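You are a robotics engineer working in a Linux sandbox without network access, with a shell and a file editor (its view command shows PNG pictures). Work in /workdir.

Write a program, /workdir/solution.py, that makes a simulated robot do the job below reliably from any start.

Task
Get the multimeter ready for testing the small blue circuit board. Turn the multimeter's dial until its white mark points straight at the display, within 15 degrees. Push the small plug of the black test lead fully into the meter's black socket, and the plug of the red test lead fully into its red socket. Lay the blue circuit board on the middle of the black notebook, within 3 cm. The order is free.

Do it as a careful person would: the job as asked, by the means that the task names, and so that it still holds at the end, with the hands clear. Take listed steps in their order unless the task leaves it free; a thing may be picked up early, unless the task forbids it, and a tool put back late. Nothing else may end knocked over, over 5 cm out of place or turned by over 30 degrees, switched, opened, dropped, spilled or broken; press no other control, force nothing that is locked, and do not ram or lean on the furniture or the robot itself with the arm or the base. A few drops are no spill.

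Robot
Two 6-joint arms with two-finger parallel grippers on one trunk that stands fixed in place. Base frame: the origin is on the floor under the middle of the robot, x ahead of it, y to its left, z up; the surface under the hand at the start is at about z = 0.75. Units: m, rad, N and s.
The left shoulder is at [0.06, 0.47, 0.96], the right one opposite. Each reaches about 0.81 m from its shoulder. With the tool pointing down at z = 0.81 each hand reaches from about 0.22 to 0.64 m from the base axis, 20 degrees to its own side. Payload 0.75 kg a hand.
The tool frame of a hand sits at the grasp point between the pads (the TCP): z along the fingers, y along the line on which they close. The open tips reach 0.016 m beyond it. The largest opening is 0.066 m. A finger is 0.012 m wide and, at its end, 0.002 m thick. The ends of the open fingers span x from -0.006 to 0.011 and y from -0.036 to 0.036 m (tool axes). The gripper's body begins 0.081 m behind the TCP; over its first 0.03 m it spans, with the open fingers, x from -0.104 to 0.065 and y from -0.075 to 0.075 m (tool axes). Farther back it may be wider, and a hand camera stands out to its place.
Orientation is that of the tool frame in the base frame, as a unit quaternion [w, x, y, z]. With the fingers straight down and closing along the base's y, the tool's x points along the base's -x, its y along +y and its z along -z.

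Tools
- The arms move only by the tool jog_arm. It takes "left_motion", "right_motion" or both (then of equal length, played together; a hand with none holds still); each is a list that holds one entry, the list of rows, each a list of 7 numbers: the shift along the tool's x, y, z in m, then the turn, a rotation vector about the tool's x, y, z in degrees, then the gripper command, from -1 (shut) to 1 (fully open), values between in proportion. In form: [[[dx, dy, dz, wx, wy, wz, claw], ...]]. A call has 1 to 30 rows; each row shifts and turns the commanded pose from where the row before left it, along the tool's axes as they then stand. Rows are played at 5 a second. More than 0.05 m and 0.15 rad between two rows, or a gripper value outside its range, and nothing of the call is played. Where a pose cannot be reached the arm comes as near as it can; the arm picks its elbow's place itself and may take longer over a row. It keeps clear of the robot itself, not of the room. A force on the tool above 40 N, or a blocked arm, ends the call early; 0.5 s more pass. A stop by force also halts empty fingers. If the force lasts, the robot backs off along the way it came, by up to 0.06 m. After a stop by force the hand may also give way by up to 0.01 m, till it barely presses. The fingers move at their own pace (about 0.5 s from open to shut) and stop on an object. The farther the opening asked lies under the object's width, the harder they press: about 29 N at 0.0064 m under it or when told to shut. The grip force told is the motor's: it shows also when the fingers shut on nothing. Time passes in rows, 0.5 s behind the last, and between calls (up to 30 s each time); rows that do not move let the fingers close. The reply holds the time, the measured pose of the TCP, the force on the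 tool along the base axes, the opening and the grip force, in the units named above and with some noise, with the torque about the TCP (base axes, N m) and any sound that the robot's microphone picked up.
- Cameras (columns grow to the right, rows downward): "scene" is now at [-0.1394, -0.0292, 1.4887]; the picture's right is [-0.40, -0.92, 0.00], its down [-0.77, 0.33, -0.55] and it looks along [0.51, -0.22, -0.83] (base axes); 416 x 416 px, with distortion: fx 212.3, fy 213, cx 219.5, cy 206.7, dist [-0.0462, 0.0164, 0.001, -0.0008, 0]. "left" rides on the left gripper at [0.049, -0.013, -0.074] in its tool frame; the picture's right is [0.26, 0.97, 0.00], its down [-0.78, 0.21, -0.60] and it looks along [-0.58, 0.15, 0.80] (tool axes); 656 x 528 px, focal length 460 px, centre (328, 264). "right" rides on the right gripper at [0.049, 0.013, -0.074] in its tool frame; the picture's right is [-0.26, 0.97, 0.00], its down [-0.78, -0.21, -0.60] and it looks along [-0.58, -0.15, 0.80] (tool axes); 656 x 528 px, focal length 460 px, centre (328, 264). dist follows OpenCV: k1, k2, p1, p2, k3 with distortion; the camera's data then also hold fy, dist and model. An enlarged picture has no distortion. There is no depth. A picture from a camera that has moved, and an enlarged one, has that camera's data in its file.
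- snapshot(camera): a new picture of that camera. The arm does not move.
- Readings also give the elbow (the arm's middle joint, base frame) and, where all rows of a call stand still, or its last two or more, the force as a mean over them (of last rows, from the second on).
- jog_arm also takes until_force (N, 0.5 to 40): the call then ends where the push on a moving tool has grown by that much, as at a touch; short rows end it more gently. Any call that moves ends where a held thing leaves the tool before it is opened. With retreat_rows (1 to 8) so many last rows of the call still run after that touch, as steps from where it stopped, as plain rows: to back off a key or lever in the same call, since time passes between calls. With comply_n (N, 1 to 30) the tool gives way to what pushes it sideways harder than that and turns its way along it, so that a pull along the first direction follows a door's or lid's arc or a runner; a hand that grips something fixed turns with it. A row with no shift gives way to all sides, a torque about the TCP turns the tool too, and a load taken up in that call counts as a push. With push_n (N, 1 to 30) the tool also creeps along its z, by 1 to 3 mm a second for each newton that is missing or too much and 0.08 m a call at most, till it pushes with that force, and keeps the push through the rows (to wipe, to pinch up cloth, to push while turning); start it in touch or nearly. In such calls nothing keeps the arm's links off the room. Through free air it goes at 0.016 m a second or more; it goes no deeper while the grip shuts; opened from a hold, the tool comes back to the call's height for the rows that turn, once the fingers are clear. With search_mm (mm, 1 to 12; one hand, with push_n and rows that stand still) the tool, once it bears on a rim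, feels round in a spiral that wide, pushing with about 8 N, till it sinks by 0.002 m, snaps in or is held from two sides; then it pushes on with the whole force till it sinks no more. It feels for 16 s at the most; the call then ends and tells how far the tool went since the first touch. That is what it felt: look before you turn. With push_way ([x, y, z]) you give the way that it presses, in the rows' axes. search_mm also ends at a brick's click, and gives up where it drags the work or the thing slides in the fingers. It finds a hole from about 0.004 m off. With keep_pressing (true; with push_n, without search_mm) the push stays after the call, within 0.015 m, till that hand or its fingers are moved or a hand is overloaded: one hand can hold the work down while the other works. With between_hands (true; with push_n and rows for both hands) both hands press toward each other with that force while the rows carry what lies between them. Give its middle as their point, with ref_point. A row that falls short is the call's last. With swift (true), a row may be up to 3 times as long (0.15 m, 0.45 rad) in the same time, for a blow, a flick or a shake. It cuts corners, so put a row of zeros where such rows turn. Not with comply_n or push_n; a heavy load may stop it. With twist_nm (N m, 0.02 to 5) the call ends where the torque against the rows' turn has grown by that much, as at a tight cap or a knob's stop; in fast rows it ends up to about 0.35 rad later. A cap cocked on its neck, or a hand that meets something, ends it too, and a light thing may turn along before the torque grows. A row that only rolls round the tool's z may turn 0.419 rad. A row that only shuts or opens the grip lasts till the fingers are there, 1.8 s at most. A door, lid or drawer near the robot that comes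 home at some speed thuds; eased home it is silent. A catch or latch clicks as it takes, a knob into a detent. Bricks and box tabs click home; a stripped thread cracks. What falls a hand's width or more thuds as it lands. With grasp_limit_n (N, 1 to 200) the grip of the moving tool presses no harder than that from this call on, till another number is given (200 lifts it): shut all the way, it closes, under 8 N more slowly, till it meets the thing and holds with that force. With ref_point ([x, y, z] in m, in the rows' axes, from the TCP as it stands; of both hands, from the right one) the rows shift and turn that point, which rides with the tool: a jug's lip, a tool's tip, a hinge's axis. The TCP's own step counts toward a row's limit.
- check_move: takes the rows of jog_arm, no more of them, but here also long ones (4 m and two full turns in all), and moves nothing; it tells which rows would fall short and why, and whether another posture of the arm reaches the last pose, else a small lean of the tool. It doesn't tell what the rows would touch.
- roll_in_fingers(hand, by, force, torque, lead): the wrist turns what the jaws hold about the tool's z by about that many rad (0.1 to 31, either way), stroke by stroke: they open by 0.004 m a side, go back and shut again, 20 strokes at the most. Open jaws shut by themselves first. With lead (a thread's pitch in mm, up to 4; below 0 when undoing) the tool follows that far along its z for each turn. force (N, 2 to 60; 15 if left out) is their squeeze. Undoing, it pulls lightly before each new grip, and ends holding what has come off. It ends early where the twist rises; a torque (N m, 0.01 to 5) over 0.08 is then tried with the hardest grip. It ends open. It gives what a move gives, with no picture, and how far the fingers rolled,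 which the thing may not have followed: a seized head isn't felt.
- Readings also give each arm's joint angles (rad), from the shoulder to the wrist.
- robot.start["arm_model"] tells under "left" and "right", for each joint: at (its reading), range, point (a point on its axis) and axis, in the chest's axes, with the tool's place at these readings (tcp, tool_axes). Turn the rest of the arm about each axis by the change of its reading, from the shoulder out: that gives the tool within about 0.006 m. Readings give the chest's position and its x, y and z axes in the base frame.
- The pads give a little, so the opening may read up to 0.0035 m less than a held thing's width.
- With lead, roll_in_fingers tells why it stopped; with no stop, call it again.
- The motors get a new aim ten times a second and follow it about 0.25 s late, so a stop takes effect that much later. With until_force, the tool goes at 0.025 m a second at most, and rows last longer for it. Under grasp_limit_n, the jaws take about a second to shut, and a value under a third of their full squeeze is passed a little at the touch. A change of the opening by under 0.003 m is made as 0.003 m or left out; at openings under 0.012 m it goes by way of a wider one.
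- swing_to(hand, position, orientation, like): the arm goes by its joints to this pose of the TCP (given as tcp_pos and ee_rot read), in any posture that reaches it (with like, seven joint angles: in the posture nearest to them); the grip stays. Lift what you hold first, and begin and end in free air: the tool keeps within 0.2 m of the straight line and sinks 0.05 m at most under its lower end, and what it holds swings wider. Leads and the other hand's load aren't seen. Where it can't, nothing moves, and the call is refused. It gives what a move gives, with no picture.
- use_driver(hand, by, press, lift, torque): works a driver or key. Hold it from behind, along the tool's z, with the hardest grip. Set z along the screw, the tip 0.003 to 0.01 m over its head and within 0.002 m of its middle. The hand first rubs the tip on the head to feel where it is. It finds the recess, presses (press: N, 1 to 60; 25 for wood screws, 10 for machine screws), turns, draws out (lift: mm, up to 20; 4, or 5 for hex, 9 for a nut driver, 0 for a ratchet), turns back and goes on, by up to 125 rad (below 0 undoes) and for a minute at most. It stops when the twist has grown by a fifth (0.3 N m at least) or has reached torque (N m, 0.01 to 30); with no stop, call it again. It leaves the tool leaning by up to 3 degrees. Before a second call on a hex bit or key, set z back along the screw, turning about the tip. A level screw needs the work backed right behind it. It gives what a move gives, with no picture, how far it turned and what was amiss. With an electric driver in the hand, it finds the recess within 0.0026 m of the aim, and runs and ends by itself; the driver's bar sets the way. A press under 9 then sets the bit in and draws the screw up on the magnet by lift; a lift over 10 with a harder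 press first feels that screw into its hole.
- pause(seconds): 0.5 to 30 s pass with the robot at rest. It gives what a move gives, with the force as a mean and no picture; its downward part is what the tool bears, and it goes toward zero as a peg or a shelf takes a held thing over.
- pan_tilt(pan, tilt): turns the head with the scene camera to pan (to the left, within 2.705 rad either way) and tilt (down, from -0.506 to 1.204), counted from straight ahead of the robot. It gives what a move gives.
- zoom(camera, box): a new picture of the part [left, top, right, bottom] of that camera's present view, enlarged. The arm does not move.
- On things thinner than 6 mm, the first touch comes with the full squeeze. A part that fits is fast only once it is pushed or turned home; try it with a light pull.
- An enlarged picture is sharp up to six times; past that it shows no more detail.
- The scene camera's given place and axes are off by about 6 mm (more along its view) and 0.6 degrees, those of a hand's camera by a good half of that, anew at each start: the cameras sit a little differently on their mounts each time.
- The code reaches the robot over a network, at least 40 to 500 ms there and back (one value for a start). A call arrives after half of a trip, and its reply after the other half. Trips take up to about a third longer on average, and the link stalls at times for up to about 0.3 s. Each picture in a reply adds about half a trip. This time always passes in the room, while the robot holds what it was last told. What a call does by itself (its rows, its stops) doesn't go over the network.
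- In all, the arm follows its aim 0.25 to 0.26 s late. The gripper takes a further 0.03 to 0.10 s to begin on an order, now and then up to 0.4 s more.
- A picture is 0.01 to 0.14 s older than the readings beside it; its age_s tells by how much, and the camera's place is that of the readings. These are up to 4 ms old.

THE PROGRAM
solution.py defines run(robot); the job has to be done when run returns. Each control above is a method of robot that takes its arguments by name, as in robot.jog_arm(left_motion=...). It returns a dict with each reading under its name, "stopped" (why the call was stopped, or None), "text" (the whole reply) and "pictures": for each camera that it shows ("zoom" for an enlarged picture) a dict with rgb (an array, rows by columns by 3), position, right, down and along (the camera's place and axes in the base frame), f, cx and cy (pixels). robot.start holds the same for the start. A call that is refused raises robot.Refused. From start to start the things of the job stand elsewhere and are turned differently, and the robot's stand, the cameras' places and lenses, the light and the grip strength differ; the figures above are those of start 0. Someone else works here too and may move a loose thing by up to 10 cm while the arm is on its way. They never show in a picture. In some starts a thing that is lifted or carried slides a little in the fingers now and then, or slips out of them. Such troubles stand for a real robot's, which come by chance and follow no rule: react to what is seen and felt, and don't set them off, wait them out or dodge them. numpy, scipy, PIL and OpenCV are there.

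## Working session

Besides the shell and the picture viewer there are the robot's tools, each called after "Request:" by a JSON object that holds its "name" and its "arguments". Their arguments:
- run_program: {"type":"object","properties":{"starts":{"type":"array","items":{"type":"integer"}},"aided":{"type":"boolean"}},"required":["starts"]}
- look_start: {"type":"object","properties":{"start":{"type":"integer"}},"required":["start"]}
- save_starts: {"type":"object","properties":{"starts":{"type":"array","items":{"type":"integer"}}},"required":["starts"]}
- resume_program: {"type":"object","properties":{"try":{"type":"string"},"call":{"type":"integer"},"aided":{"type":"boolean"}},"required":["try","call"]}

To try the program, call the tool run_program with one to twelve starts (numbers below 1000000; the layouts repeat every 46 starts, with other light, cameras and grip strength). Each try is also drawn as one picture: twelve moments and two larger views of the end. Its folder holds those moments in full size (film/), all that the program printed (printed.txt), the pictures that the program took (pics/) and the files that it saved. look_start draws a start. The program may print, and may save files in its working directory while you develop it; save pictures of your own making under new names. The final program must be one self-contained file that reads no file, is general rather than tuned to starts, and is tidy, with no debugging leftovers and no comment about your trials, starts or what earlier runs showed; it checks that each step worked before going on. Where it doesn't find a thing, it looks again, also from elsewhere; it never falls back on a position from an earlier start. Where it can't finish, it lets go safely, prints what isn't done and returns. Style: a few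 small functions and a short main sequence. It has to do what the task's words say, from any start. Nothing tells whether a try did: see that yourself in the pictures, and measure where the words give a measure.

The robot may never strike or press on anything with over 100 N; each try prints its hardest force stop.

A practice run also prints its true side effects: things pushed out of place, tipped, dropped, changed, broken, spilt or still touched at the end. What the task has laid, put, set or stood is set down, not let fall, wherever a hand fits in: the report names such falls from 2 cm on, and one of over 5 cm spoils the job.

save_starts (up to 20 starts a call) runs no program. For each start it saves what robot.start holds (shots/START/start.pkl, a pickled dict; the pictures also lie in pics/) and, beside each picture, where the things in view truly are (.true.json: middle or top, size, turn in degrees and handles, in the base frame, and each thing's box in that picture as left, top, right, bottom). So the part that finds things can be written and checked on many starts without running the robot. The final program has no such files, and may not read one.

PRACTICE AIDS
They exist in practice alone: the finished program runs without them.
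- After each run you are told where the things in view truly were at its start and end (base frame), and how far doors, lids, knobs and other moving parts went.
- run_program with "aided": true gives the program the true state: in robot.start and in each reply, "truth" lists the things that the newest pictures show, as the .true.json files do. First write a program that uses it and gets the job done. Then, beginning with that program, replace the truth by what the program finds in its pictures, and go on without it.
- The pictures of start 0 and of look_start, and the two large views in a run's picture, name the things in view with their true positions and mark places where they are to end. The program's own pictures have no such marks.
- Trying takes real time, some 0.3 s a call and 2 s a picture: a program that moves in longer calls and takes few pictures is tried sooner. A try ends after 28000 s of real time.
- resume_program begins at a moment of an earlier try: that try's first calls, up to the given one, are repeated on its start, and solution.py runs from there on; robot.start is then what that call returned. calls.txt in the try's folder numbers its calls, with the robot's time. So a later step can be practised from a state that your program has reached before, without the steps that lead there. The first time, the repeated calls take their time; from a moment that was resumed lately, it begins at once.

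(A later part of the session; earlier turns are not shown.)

```bash
cd /workdir && cat dev/bench.py dev/held.py dev/plug.py dev/xlib.py dev/dbg.py dev/e25.py
```

```text
def overhead(robot):
    """The desk from the head's camera, stitched into one view from straight above."""
    robot.pan_tilt(pan=0.0, tilt=0.98)
    whole = View(robot.snapshot(camera="scene")["pictures"]["scene"])
    plane, half = frame([0.5, 0, DESK]), (0.4, 0.6)
    mosaic = whole.plan(plane, half, MM)[0]
    for x, y, angle in [(0.58, -0.05, 0.27), (0.33, 0.14, 0.21), (0.33, -0.14, 0.21)]:
        middle = whole.project([x, y, DESK])
        corners = np.int32([*(middle - angle * whole.f), *(middle + angle * whole.f)]).tolist()
        image, seen = View(robot.zoom(camera="scene", box=corners)["pictures"]["zoom"]).plan(plane, half, MM)
        mosaic[seen] = image[seen]
    x, y, z = apply(inverse(plane), whole.pose[:3, 3]) / MM
    return View(dict(rgb=mosaic, position=whole.pose[:3, 3], right=[1, 0, 0], down=[0, -1, 0], along=[0, 0, -1],
                     f=z, cx=half[0] / MM + x, cy=half[1] / MM - y))


def tall_things(view):
    """Blocks round the dark things on the desk that are too wide to be the notebook."""
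    plane, pitch = frame([0.57, 0, DESK]), 5 * MM
    image, _ = view.plan(plane, (0.32, 0.58), pitch)
    disc = cv2.getStructuringElement(cv2.MORPH_ELLIPSE, (37, 37))
    dark = cv2.morphologyEx(np.uint8(shade_of(image, "black") > 0.5), cv2.MORPH_OPEN, disc)
    blocks = []
    for left, top, width, height, _ in cv2.connectedComponentsWithStats(dark)[2][1:]:
        middle = apply(plane, plan_point(image, (left + width / 2, top + height / 2), pitch))
        blocks.append((frame(middle), np.array([width * pitch / 2, height * pitch / 2, 0.4])))
    return blocks


class Bench:
    """The two arms and what is known of the desk."""

    def __init__(self, robot):
        self.robot = robot
        self.arms = [Arm(robot, "left"), Arm(robot, "right")]
        self.pattern = Face()
        self.desk, self.meter, self.tall, self.seated, self.tries = None, None, [], {}, 0
        self.in_doubt, self.in_view, self.dial_set = True, False, False
        self.haunts = {colour: [] for colour in SOCKETS}

    @property
    def blocks(self):
        blocks = [(frame([0, 0, DESK - 1]), np.array([2, 2, 1.01])),
                  (frame([PLATE_EDGE - 0.5, 0, DESK]), np.array([0.5, 0.7, PLATE_TOP - DESK]))]
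        if self.meter is not None:
            blocks += [(self.meter @ frame([0, 4 * MM, -0.05]), np.array([0.034, 0.063, 0.05])),
                       (self.meter, np.array([0.004, 0.016, 0.012]))]
            blocks += [(self.meter @ place @ frame([7 * MM, 0, 0]), np.array([12, 5, 15]) * MM)
                       for place in self.seated.values()]
        return blocks + self.tall

    def other(self, arm):
        return self.arms[arm is self.arms[0]]

    def ground(self, point):
        """The point of the desk, or of the multimeter's face, under a point."""
        on_meter = gap(np.r_[point[:2], DESK], self.blocks[2:3]) < 0
        return np.r_[point[:2], FACE_Z if on_meter else DESK]

    def park(self, arm):
        side = np.sign(arm.shoulder[1])
        home = frame([0.25, 0.32 * side, 1.0]) @ downward(-45 * side)
        if norm(arm.pose[:3, 3] - home[:3, 3]) > 0.03:
            arm.travel(home, self.blocks)

    def let_go(self):
        """Sets down what a hand holds where it was taken, and lifts the hands clear."""
        for arm in self.arms:
            with suppress(Trouble):
                holds = arm.claw == -1 and arm.width > 3 * MM and not arm.snapped
                if holds and norm(arm.pose[:3, 3] - arm.gripped_at[:3, 3]) > 8 * MM:
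                    arm.travel(raised(arm.gripped_at, 0.015), self.blocks, 0.7)
                    arm.glide(arm.gripped_at)
            with suppress(Trouble):
                if arm.claw < 1:
                    arm.release(arm.width + 0.01)
            for _ in range(8 * (arm.slack(arm.pose) < 0.03)):
                with suppress(Trouble):
                    self.park(arm)
        self.in_doubt = True

    def survey(self):
        """Takes both arms out of the way and looks at the desk from above."""
        for arm in self.arms:
            self.park(arm)
        self.desk = overhead(self.robot)
        self.tall = tall_things(self.desk)
        keep("survey", self.desk)
        return self.desk

    def views(self):
        """Pictures of the desk with what hides it: from the head, then from the hands along the near edge."""
        yield self.survey(), ()
        for y in (0.04, 0.13, 0.22, 0.31, -0.04, -0.13, -0.22, -0.31):
            with suppress(Trouble):
                arm = self.face(np.array([0.23, y, DESK]), 0.24, 18)
                yield arm.look(), arm.fingers

    def find_meter(self):
        for view, _ in self.views():
            score, meter = spot_meter(view, frame([0.4, 0, FACE_Z]), 0.22, range(0, 360, 5))
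            trace("meter", round(score, 2), show(meter), [(np.round(b[:2, 3] - h[:2], 2), np.round(b[:2, 3] + h[:2], 2)) for b, h in self.tall])
            if score > 0.32:
                self.meter, self.in_doubt = meter, False
                return
        raise Trouble("the multimeter was not found")

    def sight(self, view):
        """The meter's pose in a hand's view, or None."""
        pose, agree = self.pattern.track(view, self.meter)
        if agree < 15:
            likeness = spot_meter(view, self.meter, 0.04, range(-12, 13, 4), (-0.014, 0, 0.014))[1]
            pose, agree = max((pose, agree), self.pattern.track(view, likeness), key=lambda found: found[1])
        trace("sight", agree, show(pose))
        keep("sight", view, T=pose, n=agree)
        return pose if agree >= 11 else None

    def take(self, arm):
        """Clears the desk for one arm; at its first use, measures its errors on the multimeter."""
        self.park(self.other(arm))
        if arm.calibrated or self.in_doubt:
            return
        arm.grip(OPENING)
        arm.offsets, arm.mount = np.zeros(6), np.zeros(3)
        poses = arm.viewpoints(self.meter[:3, 3], self.blocks, 0.18)
        joints, unlike = np.array([arm.joints_for(pose) for pose in poses]), np.full(len(poses), np.inf)
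        anchor, sights, views = level([*self.meter[:2, 3], FACE_Z], heading(self.meter)), [], []
        while len(sights) < 4:
            if len(views) >= min(len(poses), len(sights) + 3):
                raise Trouble("the multimeter is not where it was seen")
            arm.travel(poses[np.argmax(unlike)], self.blocks)
            unlike = np.minimum(unlike, norm((joints - joints[np.argmax(unlike)]) * [1, 1, 1, 1, 1, 0.5]))
            views.append(arm.look())
            seen = self.sight(views[-1])
            if seen is not None:
                sights.append((arm.q, inverse(arm.pose) @ seen))
                self.meter = arm.fit_offsets(sights, anchor)[0]
        arm.fit_mount(views)
        self.meter, worst = arm.fit_offsets(sights, anchor)
        if worst > 10:
            raise Trouble("the sights of the multimeter do not agree")
        arm.calibrated = True

    def face(self, point, distance, slant=28, arms=None, choice=0):
        """Brings the nearer hand's camera over a point, on each try from elsewhere, and gives that arm."""
        for arm in arms or sorted(self.arms, key=lambda arm: norm(arm.shoulder - point)):
            if arm.viewpoints(point, self.blocks, distance, slant):
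                self.take(arm)
                for pose in (arm.viewpoints(point, self.blocks, distance, slant)[:5] * 9)[self.tries + choice:]:
                    arm.travel(pose, self.blocks)
                    return arm
        raise Trouble("a place is out of both cameras' reach")

    def see_meter(self, arm, point=None, zoom=1.0):
        """Measures the multimeter anew from where the hand is, and gives the picture."""
        view = arm.look(point, zoom)
        seen = self.sight(view)
        if seen is None:
            raise Trouble("the multimeter is not where it was seen")
        self.meter = seen
        return view

    def glimpse_meter(self, arm):
        """Corrects the multimeter's pose by what shows of it past the fingers, and notes whether enough did."""
        view = arm.look()
        pose, agree = self.pattern.track(view, self.meter, STEADY)
        trace("glimpse", agree, self.in_sight(arm, arm.pose), np.round(step_to(self.meter, pose) * [1e3, 1e3, 1e3, 57, 57, 57], 1))
        keep("sight", view, T=pose, n=agree, guess=self.meter)
        self.in_view = agree >= 5
        if self.in_view:
            self.meter = pose

    def in_sight(self, arm, pose):
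        """How many patches of the multimeter the hand's camera would see past shut fingers."""
        pixels = arm.lens.project(apply(inverse(pose) @ self.meter, self.pattern.points))
        aside, down = (pixels - arm.lens.project(TIP)).T
        return np.sum((down < 0.35 * abs(aside) - 25) & (pixels > 12).all(1) & (pixels[:, 0] < arm.lens.size[0] - 12))

    def free_places(self, room):
        """Points of the desk before the robot with so much bare desk round them."""
        plane = frame([0.35, 0, DESK])
        image, seen = self.desk.plan(plane, (0.15, 0.3), 2 * MM)
        colour = np.log(image + 20) - np.median(np.log(image + 20), (0, 1))
        bare = seen & (colour.mean(-1) > -0.5) & (np.ptp(colour, axis=-1) < 0.25)
        rooms = cv2.distanceTransform(np.uint8(bare), cv2.DIST_L2, 3) * 2 * MM
        places = [apply(plane, plan_point(image, (column, row), 2 * MM))
                  for column, row in product(range(35, 126, 10), range(20, 281, 10)) if rooms[row, column] > room]
        return [place for place in places if gap(place, self.blocks[1:]) > 0.04]


def edge_field(view, point):
    """Strength and doubled direction of a picture's edges, faint ones too, and the pixels a mm at a point."""
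    scale = MM * view.f / norm(point - view.pose[:3, 3])
    smooth = cv2.GaussianBlur(np.sqrt(view.rgb + 4), (0, 0), max(0.1 * scale, 0.8))
    down, right = np.gradient(smooth * scale, axis=(0, 1))
    field = np.sum((right + 1j * down) ** 2, -1)
    field /= cv2.GaussianBlur(abs(field), (0, 0), 0.3 * scale) + 1.0
    return np.float32(np.dstack([field.real, field.imag])), scale


PIN = np.vstack([ring(1.87, 0), ring(1.87, -10.3)])
NECK = np.array([0, 0, 11 * MM])
CORE = np.vstack([grid((-2, 2, 3), (0, 0, 1), (2, 11, 4)), grid((6, 15, 4), (-1.5, 1.5, 2), (10.5, 10.5, 1))]) * MM


def plug_edges(view, plug, parts, hiders=()):
    """Points and doubled normals of the plug's outline, and of its cap's rims as far as they face the camera."""
    camera = apply(inverse(plug), view.pose[:3, 3])
    count = int(np.clip(90 * camera[2] / norm(camera), 4, 40))
    layers = [outline(view, plug, *layer) for layer in [(parts, hiders), (CAP[:1], (), count), (CAP, (), count)]]
    points, normals = (np.vstack(each) for each in zip(*layers))
    return points, np.column_stack([normals[:, 0] ** 2 - normals[:, 1] ** 2, 2 * normals[:, 0] * normals[:, 1]])


def fit_plug(view, guess, parts, hiders, spread):
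    """The mean edge strength and the pose, within about `spread` of a guess, at which the plug's
    outlines lie best along edges, whatever is behind it."""
    neck, random = guess @ frame(NECK), np.random.default_rng(0)
    field, scale = edge_field(view, neck[:3, 3])
    mean, cover, plug = np.zeros(6), np.diag(np.square(spread)), guess
    for blur in np.geomspace(0.18, 0.05, 13):
        points, doubled = plug_edges(view, plug, parts, hiders)
        if len(points) < 30:
            return 0.0, guess
        steps = random.multivariate_normal(mean, cover, 2500)
        moved = (points - NECK) @ Rotation.from_rotvec(-steps[:, 3:]).as_matrix() + steps[:, None, :3]
        pixels = np.float32(view.project(apply(neck, moved)))
        found = cv2.remap(cv2.GaussianBlur(field, (0, 0), blur * scale), pixels, None, cv2.INTER_LINEAR)
        scores = np.mean(np.sum(found * doubled, -1), 1)
        best = steps[np.argsort(0.004 * norm(steps / spread) ** 2 - scores)[:30]]
        mean, cover = best.mean(0), 2.8 * np.cov(best.T)
        plug = nudged(neck, mean) @ frame(-NECK)
    return scores.max(), plug


def stances(place):
    """The poses in which a plug may rest on a level place, in groups: upright, leaning, lying, overturned."""
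    def resting(yaw, pitch, roll):
        pose = turn("z", yaw) @ turn("y", pitch) @ turn("x", roll)
        return frame(place - apply(pose, NECK) * [1, 1, 0] - apply(pose, PLUG[0])[:, 2].min() * UP) @ pose

    groups = [(0, 0)], [(26, 0), (0, -35), (0, 35)], product([0], (-90, -65, 65, 90)), product([0], (-150, -120, 120, 150))
    return [[resting(yaw, *lean) for lean, yaw in product(leans, range(0, 360, 10))] for leans in groups]


def search_plug(view, colour, guesses, reach, hiders):
    """The best score and pose of a plug that differs from one of the guesses by a shift within reach."""
    field, scale = edge_field(view, guesses[0][:3, 3])
    shade = np.float32(shade_of(view.rgb, colour))
    near = cv2.dilate(shade, np.ones((int(2 * scale) | 1,) * 2))
    hidden = covered(view, hiders, np.dstack(np.indices(near.shape)[::-1]), scale / 2)
    field = cv2.GaussianBlur(field * (near * ~hidden)[..., None], (0, 0), 0.4 * scale)
    shade[hidden] = 0.9

    def sample(image, pose, points, shifts=np.zeros((1, 2))):
        pixels = np.float32(view.project(apply(pose, points)) + shifts[:, None])
        return cv2.remap(image, pixels, None, cv2.INTER_LINEAR)

    shifts, found = grid(*[(-reach, reach, int(reach / (0.3 * MM)))] * 2) * scale / MM, []
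    for guess in guesses:
        points, doubled = plug_edges(view, guess, PLUG)
        if len(points) < 30:
            continue
        scores = np.mean(np.sum(sample(field, guess, points[::2], shifts) * doubled[::2], -1), 1)
        scores *= 1 + sample(shade, guess, CORE, shifts).mean(1)
        neck = apply(guess, NECK)
        way = view.on_plane(view.project(neck) + shifts[np.argmax(scores)], frame(neck))
        found.append((scores.max(), frame(way) @ guess))
    found = sorted(found, key=lambda entry: -entry[0])[:4]
    fits = [fit_plug(view, pose, PLUG + [PIN] * int(lies(pose)), hiders, [MM, MM, MM, 0.12, 0.12, 0.08]) for _, pose in found]
    fits = [(score * (1 + 3 * sample(shade, pose, CORE).mean()) / 4, pose) for score, pose in fits]
    return max(fits, key=lambda fit: fit[0], default=(0.0, guesses[0]))


def block(length, width, height):
    return grid((-length / 2, length / 2, 2), (-width / 2, width / 2, 2), (0, height, 2)) * MM


CAP = [ring(4.04, 14.95), ring(4.5, 14.38)]
PLUG = [np.vstack([ring(4.04, 0), ring(4.5, 0.57), *CAP]),
        np.vstack([ring(3.89, 2, 0, 10.5), ring(3.53, 11.95, 0, 10.5), ring(2.36, 17.8, 0, 10.5)])]
BOARD = [block(42, 32, 2)]
NOTEBOOK = [block(155, 210, 13)]
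COVER = DESK + 13 * MM


def shade_of(rgb, colour):
    """1 where a picture has the colour, 0 where it has not."""
    red, green, blue = np.moveaxis(cv2.GaussianBlur(rgb, (0, 0), 0.6) + 12, -1, 0)
    redness = np.clip(((red - green) / (red + green) - 0.13) / 0.2, 0, 1)
    blueness = np.clip(((blue - red) / (blue + red) - 0.05) / 0.15, 0, 1) * np.clip((blue - green) / 15, 0, 1)
    greenness = np.clip(((green - red) / (green + red) - 0.17) / 0.15, 0, 1)
    brightness = red / np.percentile(red, 85)
    return {"red": redness, "blue": blueness,
            "black": np.clip((0.62 - brightness) / 0.3, 0, 1) * (1 - redness) * (1 - greenness),
            "dark": np.clip((0.85 - brightness) / 0.3, 0, 1) * (1 - redness) * (1 - blueness)}[colour]


def spot_body(view, colour, guess, parts, turns, reach, pitch, hiders=()):
    """Score and pose of the best likeness of a body's silhouette within reach of a guess."""
    plane = frame(guess[:3, 3])
    shadows = [[view.on_plane(view.project(apply(guess @ turned, part)), plane)[:, :2] for part in parts]
               for turned in turns]
    side = int(max(abs(shadow).max() for shadow in sum(shadows, [])) / pitch) + 6
    image, seen = view.plan(plane, (reach + side * pitch,) * 2, pitch, hiders)
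    shade = np.where(seen, shade_of(image, colour), 0.4).astype(np.float32)
    found = []
    for turned, shadow in zip(turns, shadows):
        mask = np.zeros((2 * side + 1,) * 2, np.uint8)
        for points in shadow:
            cv2.fillConvexPoly(mask, cv2.convexHull(np.int32((points * [1, -1] / pitch + side) * 16)), 1, shift=4)
        rim = cv2.dilate(mask, cv2.getStructuringElement(cv2.MORPH_ELLIPSE, (11, 11))) - mask
        scores = cv2.matchTemplate(shade, np.float32(mask / mask.sum() - rim / rim.sum()), cv2.TM_CCORR)
        _, score, _, pixel = cv2.minMaxLoc(scores)
        found.append((score, frame(plan_point(scores, pixel, pitch)) @ guess @ turned))
    return max(found, key=lambda entry: entry[0])


def yawed(step, last=360):
    return [turn("z", yaw) for yaw in range(0, last, step)]


def plug_likenesses(view, colour, hiders=()):
    """What looks like a plug in a wide view of the desk, as scores and poses."""
    plane = frame([0.34, 0, DESK + 8 * MM])
    image, seen = view.plan(plane, (0.2, 0.4), MM, hiders)
    shade = shade_of(image, colour) * seen
    blobs = cv2.GaussianBlur(shade, (0, 0), 3.5) - cv2.GaussianBlur(shade, (0, 0), 14)
    rows, columns = np.nonzero((blobs == cv2.dilate(blobs, np.ones((15, 15)))) & (blobs > 0.25))
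    places = apply(plane, plan_point(image, np.column_stack([columns, rows]), MM)) - 8 * MM * UP
    return [spot_body(view, colour, frame(place), PLUG, yawed(20), 12 * MM, 0.7 * MM, hiders) for place in places]


import pickle
from PIL import Image
np.set_printoptions(suppress=True,linewidth=200)
N=[0]
LOG=[]
def trace(*w):
    LOG.append(' '.join(str(x) for x in w));open('log.txt','a').write(LOG[-1]+'\n')
def save(img,tag):
    N[0]+=1;Image.fromarray(np.clip(img,0,255).astype(np.uint8)).save(f'd{N[0]:02d}_{tag}.png')
TRUTH=[None]
def spy(r):
    TRUTH[0]=r.get('truth');return r
def keep(tag,v,**k):
    N[0]+=1;trace('keep',N[0],tag)
    jpg=cv2.imencode('.jpg',np.clip(v.rgb,0,255).astype(np.uint8),[cv2.IMWRITE_JPEG_QUALITY,96,cv2.IMWRITE_JPEG_SAMPLING_FACTOR,cv2.IMWRITE_JPEG_SAMPLING_FACTOR_444])[1]
    pickle.dump(dict(tag=tag,n_=N[0],jpg=jpg,pose=v.pose,f=v.f,centre=v.centre,truth=TRUTH[0],**k),open('views.pkl','ab'))
def note(tag,**k):
    pickle.dump(dict(tag=tag,n_=N[0],truth=None if tag=='jog' else TRUTH[0],**k),open('notes.pkl','ab'))
def truth(r,name):
    return [t for t in r['truth'] if t['name']==name]
def tell(a,tag):
    r=a.reply
    trace(tag,r['stopped'],show(a.pose),a.force,r[a.name+'_ft_torque'],r[a.name+'_width'],r[a.name+'_gripper_force'],[l for l in r['text'].split('\n') if not l.startswith(('left','right','chest','head','clock','truth'))])
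def checkpoint(tag,bench,**k):
    arms=[{n:v for n,v in a.__dict__.items() if n not in('robot','reply','lens')}|{'lensd':a.lens.__dict__} for a in bench.arms]
    pickle.dump((arms,{n:v for n,v in bench.__dict__.items() if n not in('robot','arms','pattern')},bench.pattern.__dict__,k),open(f'ck_{tag}.pkl','wb'));trace('checkpoint',tag,[a.reply.get('clock') for a in bench.arms])
def restore(robot,path):
    st,b,f,k=pickle.load(open(path,'rb'));bench=Bench.__new__(Bench);bench.__dict__.update(b);bench.robot=robot;bench.arms=[]
    bench.pattern=Face.__new__(Face);bench.pattern.__dict__=f
    for s in st:
        a=Arm.__new__(Arm);a.lens=View.__new__(View);a.lens.__dict__=s.pop('lensd');a.__dict__.update(s);a.robot=robot;a.read(robot.start);bench.arms.append(a)
    return bench,k


def trace(*words):
    print(*words)


def show(pose):
    return f"{np.round(pose[:3, 3] * 1e3, 1)} yaw {heading(pose):.1f} z {np.round(pose[:3, 2], 3)}"


def draw(view, pose, parts, hiders=(), image=None, colour=(0, 255, 0)):
    image = np.ascontiguousarray(np.clip(view.rgb, 0, 255).astype(np.uint8)) if image is None else image
    points, normals = outline(view, pose, parts, hiders)
    for p in view.project(apply(pose, points)):
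        cv2.circle(image, np.int32(p * 8), 10, colour, -1, cv2.LINE_AA, 3)
    return image


def resumed(robot):
    pictures = {}
    for name in ("left", "right"):
        reply = robot.snapshot(camera=name)
        pictures[name] = reply["pictures"][name]
    robot.start["pictures"] = pictures
    bench = Bench(robot)
    for arm in bench.arms:
        arm.claw = 2 * arm.width / OPENING - 1
        arm.swing(arm.q + SAG)
    return bench


def run(robot):
    bench = resumed(robot)
    bench.find_meter()
    persist(bench, lay_board)
    bench.survey()
    print('\n'.join(l[:160] for l in LOG if l.startswith(('PLAN','STOP','SWING','lead shut')))[:900])
```

```bash
cd /workdir && grep -nE "PLAN|TROUBLE|HEARD|PUSH|press|eased|LIFTS|over |SEATED|STOPOVER" runs/065_start103/log.txt | head -80; cat runs/065_start103/calls.txt | sed -n 1,10p; ls runs/065_start103
```

```text
36:HEARD ['heard: click, click']
68:PLAN leads 0 1 False []
69:PLAN board right 0.044 0.067 [344.9 -41.9 767.5] yaw -84.0 z [-0.027  0.257 -0.966] [549.9 -57.4 780.5] yaw -139.9 z [ 0.45   0.379 -0.809]
105:PLAN red 0.23 left flip 0 tilt 12 swing -45
130:  over [-0.9 -1.3 10.6  0.2 -0.1 -0.2]
137:  over [-0.7 -0.9  5.2  0.4  0.   0.1]
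143:HEARD ['heard: snap']
144:  press 6 [-0.2 -0.4  0.4] [ 6.6 -5.7 11.8] True
145:PUSH left 0.053 6 True
146:  eased [-0.2 -0.3  0.5] [-9.4 10.4  3.7]
151:SEATED red 1.68 [ 0.1 -0.2  0.7  0.   0.5  0.2]
156:PLAN black 1.2 left flip 0 tilt 2 swing 0
179:  over [-0.3 -0.4 12.2  0.  -0.4  0. ]
185:  over [-0.3 -0.4  6.   0.4 -0.4 -0.1]
191:  press 6 [-0.2 -0.5  2.6] [-9.4  9.4 11.6] False
192:  press 10 [-0.2 -0.8  2.5] [-3.9  4.  16. ] False
193:  press 14 [-0.1 -0.5  2.3] [ 4.3 -6.5 18.7] False
194:HEARD ['heard: snap']
195:  press 18 [-0.7 -0.4  1.3] [-1.  -0.2 19.6] True
196:PUSH left 0.091 18 True
197:  eased [-0.1 -0.3  1.5] [-13.2  13.4   5.4]
198:HEARD ['heard: pop']
203:SEATED black 0.07 [ 0.2  0.2 -0.  -0.1 -0.  16.3]
208:SEATED black 0.29 [-0.3  0.3 -0.2  0.1 -0.  -2. ]
213:SEATED black 0.29 [-0.5  0.1 -0.3  0.1  0.5  3.7]
256:TROUBLE the black plug lies out of reach 
408:TROUBLE the black plug was not found 
469:TROUBLE the black plug is out of reach 
481:PLAN again black
489:TROUBLE the black plug is not where it was seen 
502:TROUBLE the black plug lies out of reach 
522:TROUBLE the black plug lies out of reach 
534:PLAN black 2.63 left flip 0 tilt 12 swing -90
542:TROUBLE the black plug is not where it was seen 
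557:SEATED red 1.05 [-0.1 -0.2  0.6 -0.2  0.5  0.4]
567:TROUBLE the black plug lies out of reach 
622:TROUBLE the black plug lies out of reach 
642:TROUBLE the black plug lies out of reach 
654:TROUBLE the black plug lies out of reach 
707:PLAN hand black right 3.67 flip 12 [360. -60. 815.] yaw 30.0 z [-0.321  0.557  0.766]
729:TROUBLE the black plug is not where it was seen 
759:PLAN black 3.32 left flip 0 tilt 12 swing -90
763:TROUBLE the black plug is not where it was seen 
847:TROUBLE the black plug lies out of reach 
859:PLAN hand black left 10 flip 158 [300. -60. 815.] yaw 30.0 z [ 0.321 -0.557  0.766]
875:TROUBLE the plug is not in the fingers 
1 3.7 s jog_arm
2 8.2 s jog_arm
3 9.6 s pan_tilt
4 9.9 s snapshot
5 10.5 s zoom
6 11.0 s zoom
7 11.6 s zoom
8 13.9 s jog_arm
9 18.8 s jog_arm
10 19.1 s snapshot
calls.txt
film
film.png
log.txt
notes.pkl
pics
printed.txt
solution.py
views.pkl
```

```bash
cd /workdir && sed -n 152,215p runs/065_start103/log.txt | cut -c1-170; cat vw3.py; grep -n "" runs/065_start103/calls.txt | sed -n 120,200p | tr '\n' ';'
```

```text
keep 34 seated
  travel left 0.81 [275.7   1.1 815. ] yaw 115.2 z [-0.037  0.079 -0.996]
see plug black 1.79 [278.9  -0.3 751.6] yaw 17.7 z [ 0.047 -0.003  0.999] 1
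keep 35 plug
PLAN black 1.2 left flip 0 tilt 2 swing 0
  travel left 0.81 [282.3   0.6 807. ] yaw -162.3 z [-0.008 -0.003 -1.   ]
see plug black 1.65 [278.8  -2.7 751.1] yaw 17.5 z [0.045 0.006 0.999] 0
keep 36 plug
   glide [-0.1  1.1  1.5] [ 0.8  8.1 -1.9  8.2 -4.2 -1.5]
see plug black 1.84 [278.6  -2.9 751.2] yaw 17.6 z [0.044 0.009 0.999] 0
keep 37 plug
   glide [-0.9  1.9 -1.6] [ 1.5  8.2  0.3  6.1 -0.9 -4.6]
   nudge [ 0.9 -1.9  1.6] [-0.7 -0.1 -1.1] [ -0.8 -32.4  -3.    8.8   4.2  -4.2]
plug shut None [280.7  -2.2 773.4] yaw -162.9 z [-0.008 -0.011 -1.   ] [  5.3 -14.8  -1.8] [0.17, -0.03, -0.01] 0.0076 33.0 []
see held 1.69 [ 0.2 -0.3 -0.5  0.4 -0.4  0.7] 0.0076
keep 38 held
  travel left 0.81 [393.8  79.8 827. ] yaw 168.4 z [ 0.023  0.003 -1.   ]
see held 1.53 [-0.  -0.   0.1  0.7 -0.   0.8] 0.0076
keep 39 held
sight 13 [355.1 104.7 775.9] yaw 78.5 z [ 0.007 -0.004  1.   ]
keep 40 sight
   glide [1.2 0.1 1.3] [ -2.  -33.3   9.5  -2.9  -7.1   0.8]
   glide [ 0.3 -1.   1.2] [ 0.4  9.3  6.5 -2.7 -3.   0.7]
see held 1.22 [-0.3 -0.1  0.7  0.7 -0.3  0.5] 0.0076
keep 41 held
glimpse 24 29 [-0.1 -0.3 -0.1 -0.   0.1 -0.1]
keep 42 sight
  over [-0.3 -0.4 12.2  0.  -0.4  0. ]
   nudge [ 0.3  0.3 -6.2] [ 0.1 -1.   0.7] [-1.9  9.7  5.6  1.1  0.3  0.1]
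see held 1.37 [-0.   0.   0.   0.8  0.1  0.5] 0.0076
keep 43 held
glimpse 24 28 [ 0.2  0.1 -0.2 -0.   0.1 -0. ]
keep 44 sight
  over [-0.3 -0.4  6.   0.4 -0.4 -0.1]
   nudge [ 0.4  0.4 -2.5] [-0.3 -0.6  0.6] [-3.  11.1  1.7  1.5  1.3 -2.7]
   nudge [ 0.3  0.6 -0.6] [-0.4 -0.4  0.2] [-3.   9.8  2.8 -1.5  0.4  3.3]
   nudge [ 0.4  0.4 -0.2] [-0.5 -0.2  0. ] [-2.9 10.1  1.6 -4.3  1.1 -1.2]
   nudge [ 0.5  0.2 -0. ] [-0.8  0.   0. ] [-4.3  9.5  2.7 -3.8 -3.   2.4]
   nudge [ 0.8 -0.  -2.5] [-0.3 -0.4  2. ] [-4.2 13.5  2.7 -6.6 -5.9 -0.2]
  press 6 [-0.2 -0.5  2.6] [-9.4  9.4 11.6] False
  press 10 [-0.2 -0.8  2.5] [-3.9  4.  16. ] False
  press 14 [-0.1 -0.5  2.3] [ 4.3 -6.5 18.7] False
HEARD ['heard: snap']
  press 18 [-0.7 -0.4  1.3] [-1.  -0.2 19.6] True
PUSH left 0.091 18 True
  eased [-0.1 -0.3  1.5] [-13.2  13.4   5.4]
HEARD ['heard: pop']
   glide [ 1.7  0.9 -2. ] [  1.2 -35.3   2.3   2.2  -5.5  -0.4]
  travel left 0.84 [376.8 109.  850.1] yaw 75.3 z [-0.057  0.066 -0.996]
sight 36 [357.7 106.7 776.3] yaw 77.9 z [ 0.006 -0.009  1.   ]
keep 45 sight
SEATED black 0.07 [ 0.2  0.2 -0.  -0.1 -0.  16.3]
keep 46 seated
  travel left 0.81 [369.8  90.9 849.9] yaw -174.1 z [-0.057  0.066 -0.996]
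sight 36 [356.3 104.2 776.3] yaw 77.8 z [0.002 0.002 1.   ]
keep 47 sight
SEATED black 0.29 [-0.3  0.3 -0.2  0.1 -0.  -2. ]
keep 48 seated
  travel left 0.81 [380.5  86.  849.8] yaw 130.5 z [-0.222  0.26  -0.94 ]
sight 36 [356.3 105.5 776.5] yaw 77.9 z [ 0.004 -0.     1.   ]
keep 49 sight
SEATED black 0.29 [-0.5  0.1 -0.3  0.1  0.5  3.7]
keep 50 seated
  travel left 0.81 [406.2 119.7 841. ] yaw 79.0 z [-0.061  0.063 -0.996]
# usage: vw3.py cols width gamma run:n,n run:n,n
exec(''.join(open(f'dev/{n}.py').read() for n in ('geo','dbg','meter','shape','plug','off')))
ims=[]
for spec in sys.argv[4:]:
  run,ns=spec.split(':');D=views('runs/'+run.replace('_','_start'))
  for d in D:
    if d['tag'] in ns.split(',') or str(d.get('n_')) in ns.split(','):
        v=unpack(d);im=np.uint8(255*(d['rgb']/255.)**float(sys.argv[3]))
        if d['tag']=='survey': im=np.ascontiguousarray(np.rot90(im[290:910,70:570],1))
        if 'P' in d and 'tool' in d: im=draw(v,d['P'],PLUG,[apply(d['tool'],p) for p in finger_parts(d['width'])],im)
        im=cv2.resize(im,(656,528));cv2.putText(im,f"{run} {d.get('n_')} {d['tag']}",(5,25),0,0.9,(0,255,255),2);ims.append(im)
sheet(ims,int(sys.argv[1]),int(sys.argv[2]))
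120:120 245.9 s jog_arm;121:121 247.5 s jog_arm;122:122 249.1 s jog_arm;123:123 250.8 s jog_arm;124:124 252.4 s jog_arm;125:125 253.6 s jog_arm;126:126 254.8 s jog_arm;127:127 256.1 s jog_arm;128:128 257.7 s jog_arm;129:129 259.5 s jog_arm;130:130 261.6 s jog_arm;131:131 263.4 s jog_arm;132:132 270.3 s jog_arm;133:133 272.1 s jog_arm;134:134 272.4 s snapshot;135:135 273.1 s zoom;136:136 276.6 s jog_arm;137:137 276.9 s zoom;138:138 284.1 s jog_arm;139:139 285.7 s jog_arm;140:140 286.0 s zoom;141:141 290.1 s jog_arm;142:142 290.4 s zoom;143:143 294.4 s jog_arm;144:144 296.0 s jog_arm;145:145 297.7 s jog_arm;146:146 299.7 s jog_arm;147:147 300.0 s zoom;148:148 304.3 s jog_arm;149:149 304.6 s zoom;150:150 306.2 s snapshot;151:151 309.1 s jog_arm;152:152 311.0 s jog_arm;153:153 311.3 s zoom;154:154 312.8 s snapshot;155:155 314.8 s jog_arm;156:156 315.1 s zoom;157:157 316.6 s snapshot;158:158 318.6 s jog_arm;159:159 320.2 s jog_arm;160:160 321.8 s jog_arm;161:161 323.4 s jog_arm;162:162 325.1 s jog_arm;163:163 326.3 s jog_arm;164:164 327.5 s jog_arm;165:165 328.8 s jog_arm;166:166 330.0 s jog_arm;167:167 331.2 s jog_arm;168:168 332.5 s jog_arm;169:169 333.9 s jog_arm;170:170 335.9 s jog_arm;171:171 338.0 s jog_arm;172:172 339.6 s jog_arm;173:173 344.0 s jog_arm;174:174 344.3 s snapshot;175:175 344.9 s zoom;176:176 350.3 s jog_arm;177:177 350.6 s snapshot;178:178 351.3 s zoom;179:179 355.1 s jog_arm;180:180 355.4 s snapshot;181:181 356.1 s zoom;182:182 359.9 s jog_arm;183:183 360.2 s snapshot;184:184 360.9 s zoom;185:185 386.9 s jog_arm;186:186 392.0 s jog_arm;187:187 392.3 s zoom;188:188 418.0 s jog_arm;189:189 419.3 s pan_tilt;190:190 419.6 s snapshot;191:191 420.2 s zoom;192:192 420.8 s zoom;193:193 421.3 s zoom;194:194 426.6 s jog_arm;195:195 427.0 s zoom;196:196 452.3 s jog_arm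;197:197 457.0 s jog_arm;198:198 457.4 s zoom;199:199 481.0 s jog_arm;200:200 481.3 s snapshot;
```

```bash
cd /workdir && python3 vw3.py 3 600 0.6 065_103:35,38,40,42,43,44,45,46,47
```

```text
(no output)
```

View /workdir/pics/m.png

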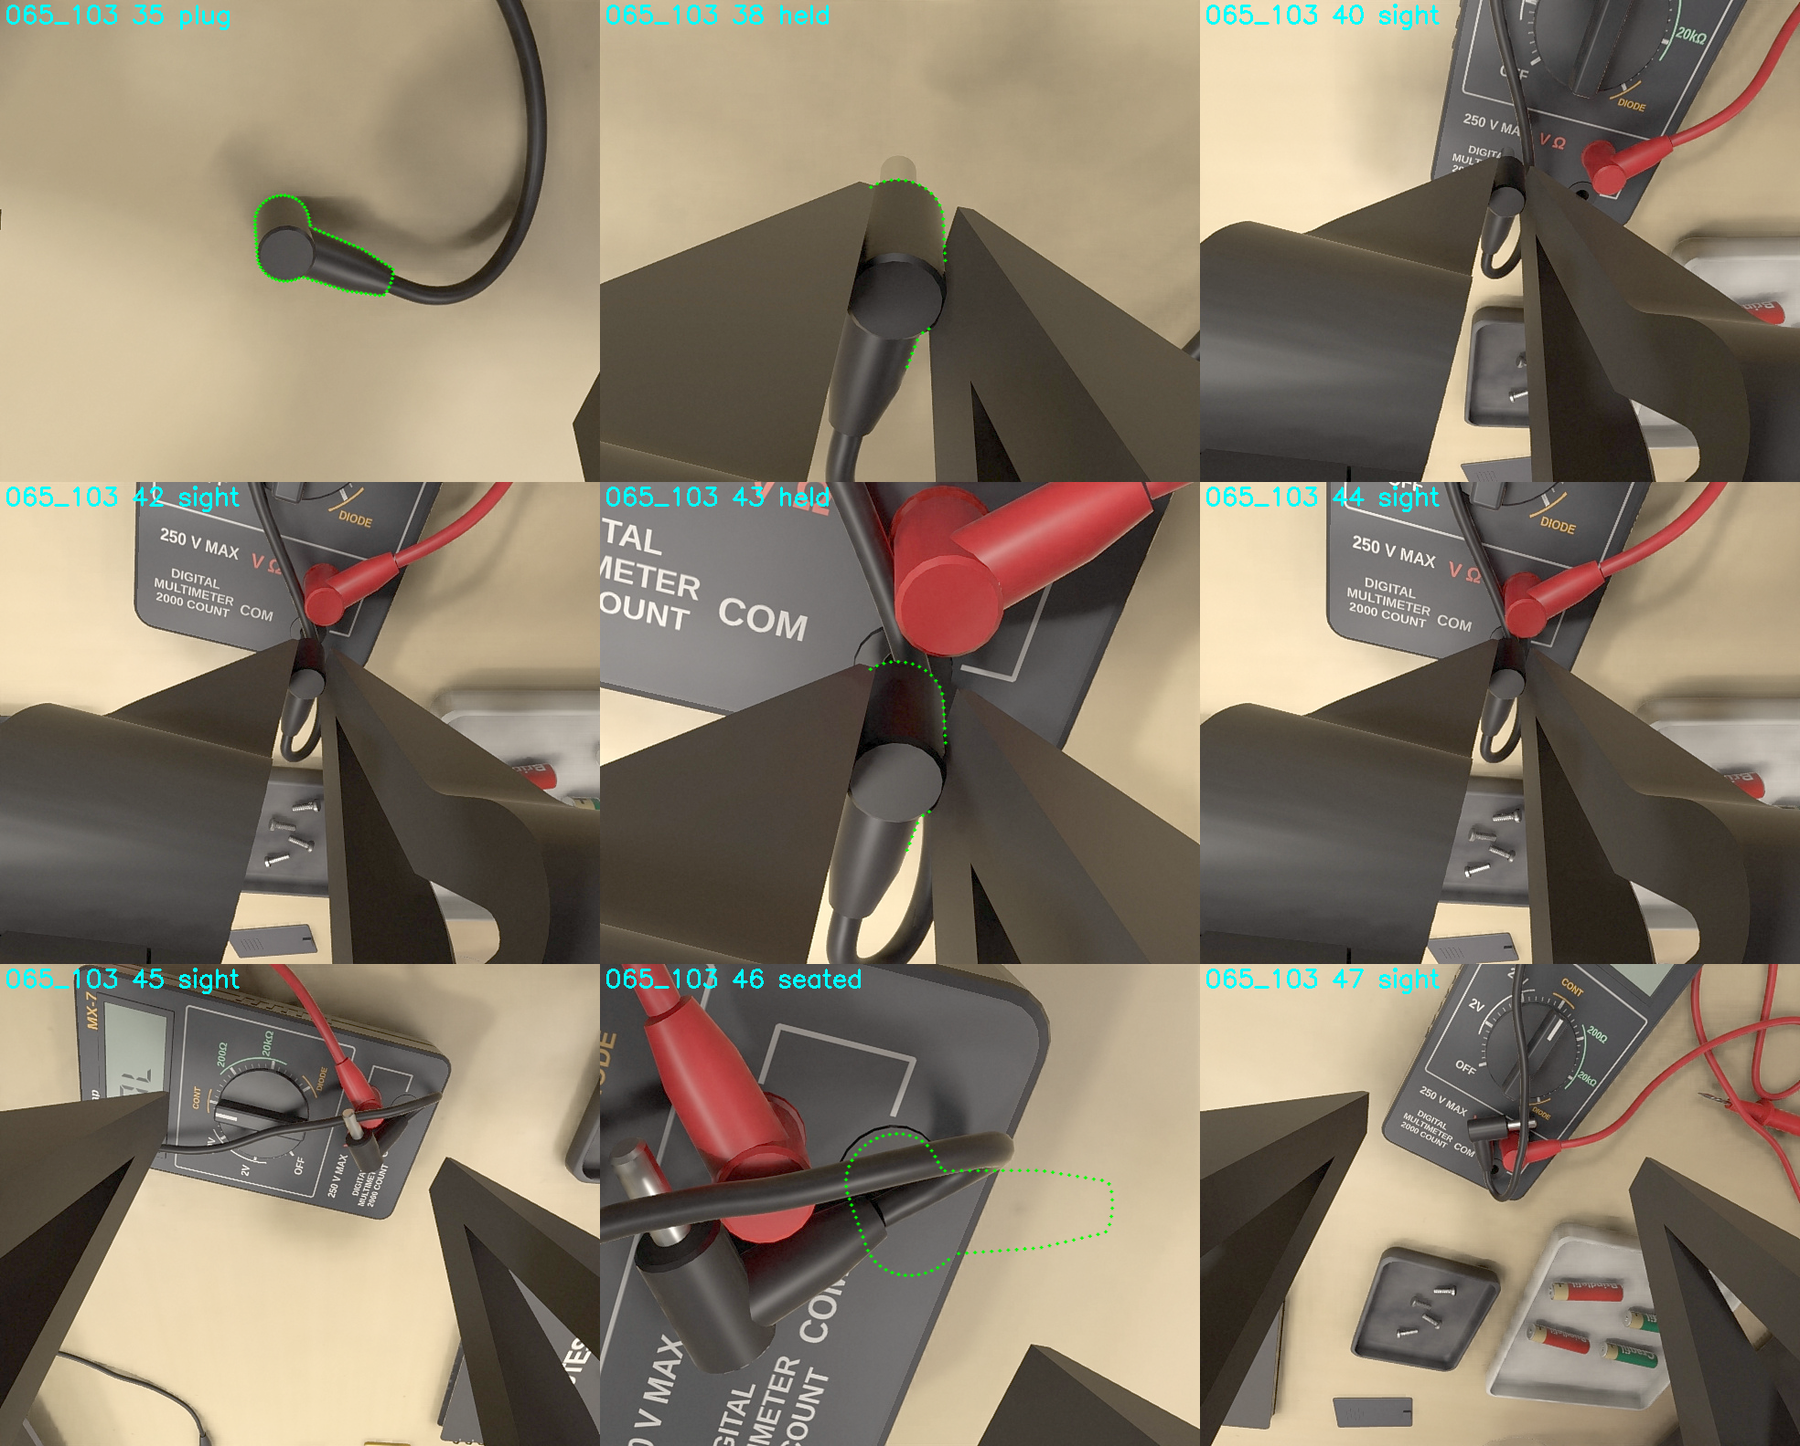

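```bash
cd /workdir && for r in 062_start54 065_start119 041_start4 049_start56; do echo == $r; grep -nE "^PLAN (red|black)|TROUBLE|HEARD.*(snap|pop)|PUSH|eased|LIFTS|SEATED|STOPOVER|keep .* sight" runs/$r/log.txt | awk '/PLAN/{f=1} f' | cut -d: -f2- | sed 's/keep \([0-9]*\) sight/\1/' | tr '\n' ';' | cut -c1-1100; echo; done; grep -n "SOCKETS =" -A2 dev/*.py | head
```

```text
== 062_start54
PLAN black 1.21 left flip 0 tilt 12 swing -60;27;29;31;HEARD ['heard: snap'];PUSH left 0.105 18 True;32;SEATED black 1.31 [-0.2  0.   0.  -0.1 -0.1  2. ];PLAN red 0.27 left flip 0 tilt 2 swing 0;39;41;43;PUSH left 0.074 30 False;44;46;STOPOVER;PLAN red 0.24 left flip 180 tilt 12 swing -15;54;56;58;HEARD ['heard: snap'];PUSH left 0.115 18 True;HEARD ['heard: pop'];59;SEATED red 0.21 [ 0.1 -0.3  0.4 -0.1 -0.1 -9.3];61;SEATED red 0.13 [  0.    0.1  -0.    0.1  -0.  -17.9];63;SEATED red 0.26 [-0.1 -0.3  0.7  0.   0.1 -5.3];65;PLAN red 0.45 left flip 0 tilt 2 swing 0;71;73;75;HEARD ['heard: snap'];PUSH left 0.078 18 True;HEARD ['heard: pop'];76;78;80;HEARD ['heard: snap'];PUSH left 0.077 26 True;HEARD ['heard: pop'];81;83;STOPOVER;PLAN red 0.23 left flip 180 tilt 12 swing -15;91;93;95;HEARD ['heard: snap'];PUSH left 0.118 14 True;HEARD ['heard: pop'];96;SEATED red 0.22 [-0.2  0.1 -0.  -0.  -0.1  4.6];98;SEATED red 0.17 [ 0.  -0.1 -0.  -0.   0.1 10.8];100;SEATED red 0.04 [ 0.1 -0.1 -0.2  0.2 -0.  -1.7];102;PLAN red 0.74 left flip 180 tilt 12 swing 0;108;110;112;HEARD ['heard: snap'];PUSH l

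== 065_start119
PLAN red 1.37 right flip 180 tilt 2 swing 90;24;26;28;PUSH right 0.051 22 False;  eased [-0.2 -1.6 -4. ] [-12.3 -16.1   1.1];29;31;STOPOVER;PLAN red 0.49 right flip 180 tilt 12 swing -60;39;41;43;HEARD ['heard: snap'];PUSH right 0.063 18 True;  eased [ 1. -1. -2.] [-6.  -5.4  5.6];44;SEATED red 1.54 [-0.1  0.3  0.6  0.  -0.1 -2.7];PLAN black 0.34 right flip 180 tilt 12 swing 15;51;53;55;HEARD ['heard: snap'];PUSH right 0.104 10 True;  eased [-0.8 -0.5  0.3] [ -7.7 -11.8   4.3];56;SEATED black 1.92 [-0.1 -0.1  1.  -0.7  0.2  0.9];69;70;SEATED red 1.62 [ 0.  -0.2  0.7  0.3 -0.3 -3. ];72;SEATED black 1.28 [ 0.   0.1  0.5 -0.   0.3  0.8];75;

== 041_start4
PLAN red 0.22 left flip 180 tilt 12 swing 15;27;29;31;HEARD ['heard: snap'];PUSH left 0.1 10 True;35;36;SEATED red 1.62 [0.4 0.3 2.3 0.1 0.3 5.9];PLAN black 1.35 right flip 180 tilt 2 swing 0;43;45;47;HEARD ['heard: snap'];PUSH right 0.063 10 True;HEARD ['heard: pop'];51;52;SEATED black 1.58 [-0.2  0.3  3.6  3.   3.6 -2.6];55;56;SEATED red 1.75 [ 0.3  0.8  2.  -0.2  0.   6.1];58;SEATED black 0.65 [ 1.   0.5  0.6 -0.2  0.4 -3.6];61;

== 049_start56
PLAN black 2.05 right flip 0 tilt 22 swing 60;TROUBLE dropped ;35;40;42;44;TROUBLE the black plug is out of reach ;47;53;TROUBLE the black plug is out of reach ;56;PLAN black 2.54 left flip 0 tilt 32 swing -60;TROUBLE the black plug is not where it was seen ;60;66;68;PLAN black 2.07 left flip 0 tilt 32 swing -60;74;TROUBLE a place is out of the left arm's reach ;76;TROUBLE the black plug is not where it was seen ;80;82;PLAN black 2.38 right flip 0 tilt 32 swing 60;TROUBLE a place is out of the right arm's reach ;87;PLAN black 3.0 right flip 180 tilt 32 swing -90;TROUBLE the black plug is not where it was seen ;PLAN red 2.23 left flip 0 tilt 32 swing 90;TROUBLE the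 plug is not in the fingers ;102;104;106;108;110;112;PLAN red 2.0 left flip 0 tilt 32 swing 90;TROUBLE dropped ;119;PLAN red 2.08 right flip 180 tilt 32 swing 60;125;127;STOPOVER [310. -40. 750.] yaw 0.0 z [0. 0. 1.];TROUBLE the right arm was stopped: stopped in row 8 (right hand): the held thing left the tool; the commanded pose is now the measured one ;129;TROUBLE the red plug is out of reach ;132;TROUBLE the red plug is o

dev/meter.py:7:SOCKETS = {"red": np.array([14, -34, 0.7]) * MM, "black": np.array([14, -48, 0.7]) * MM}
dev/meter.py-8-# What is printed on the meter: word, left, right, foot and top in tenths of a mm from the dial's axis.
dev/meter.py-9-WORDS = [("Corvitap", -221, -59, 586, 622), ("MX", 151, 221, 587, 621), ("CONT", -40, 41, 232, 254),
```

```bash
cd /workdir && python3 vw3.py 4 470 0.55 062_54:39,43,46,54,58,59,71,80 065_119:24,28,31,39 041_4:43,47,51,55
```

```text
(no output)
```

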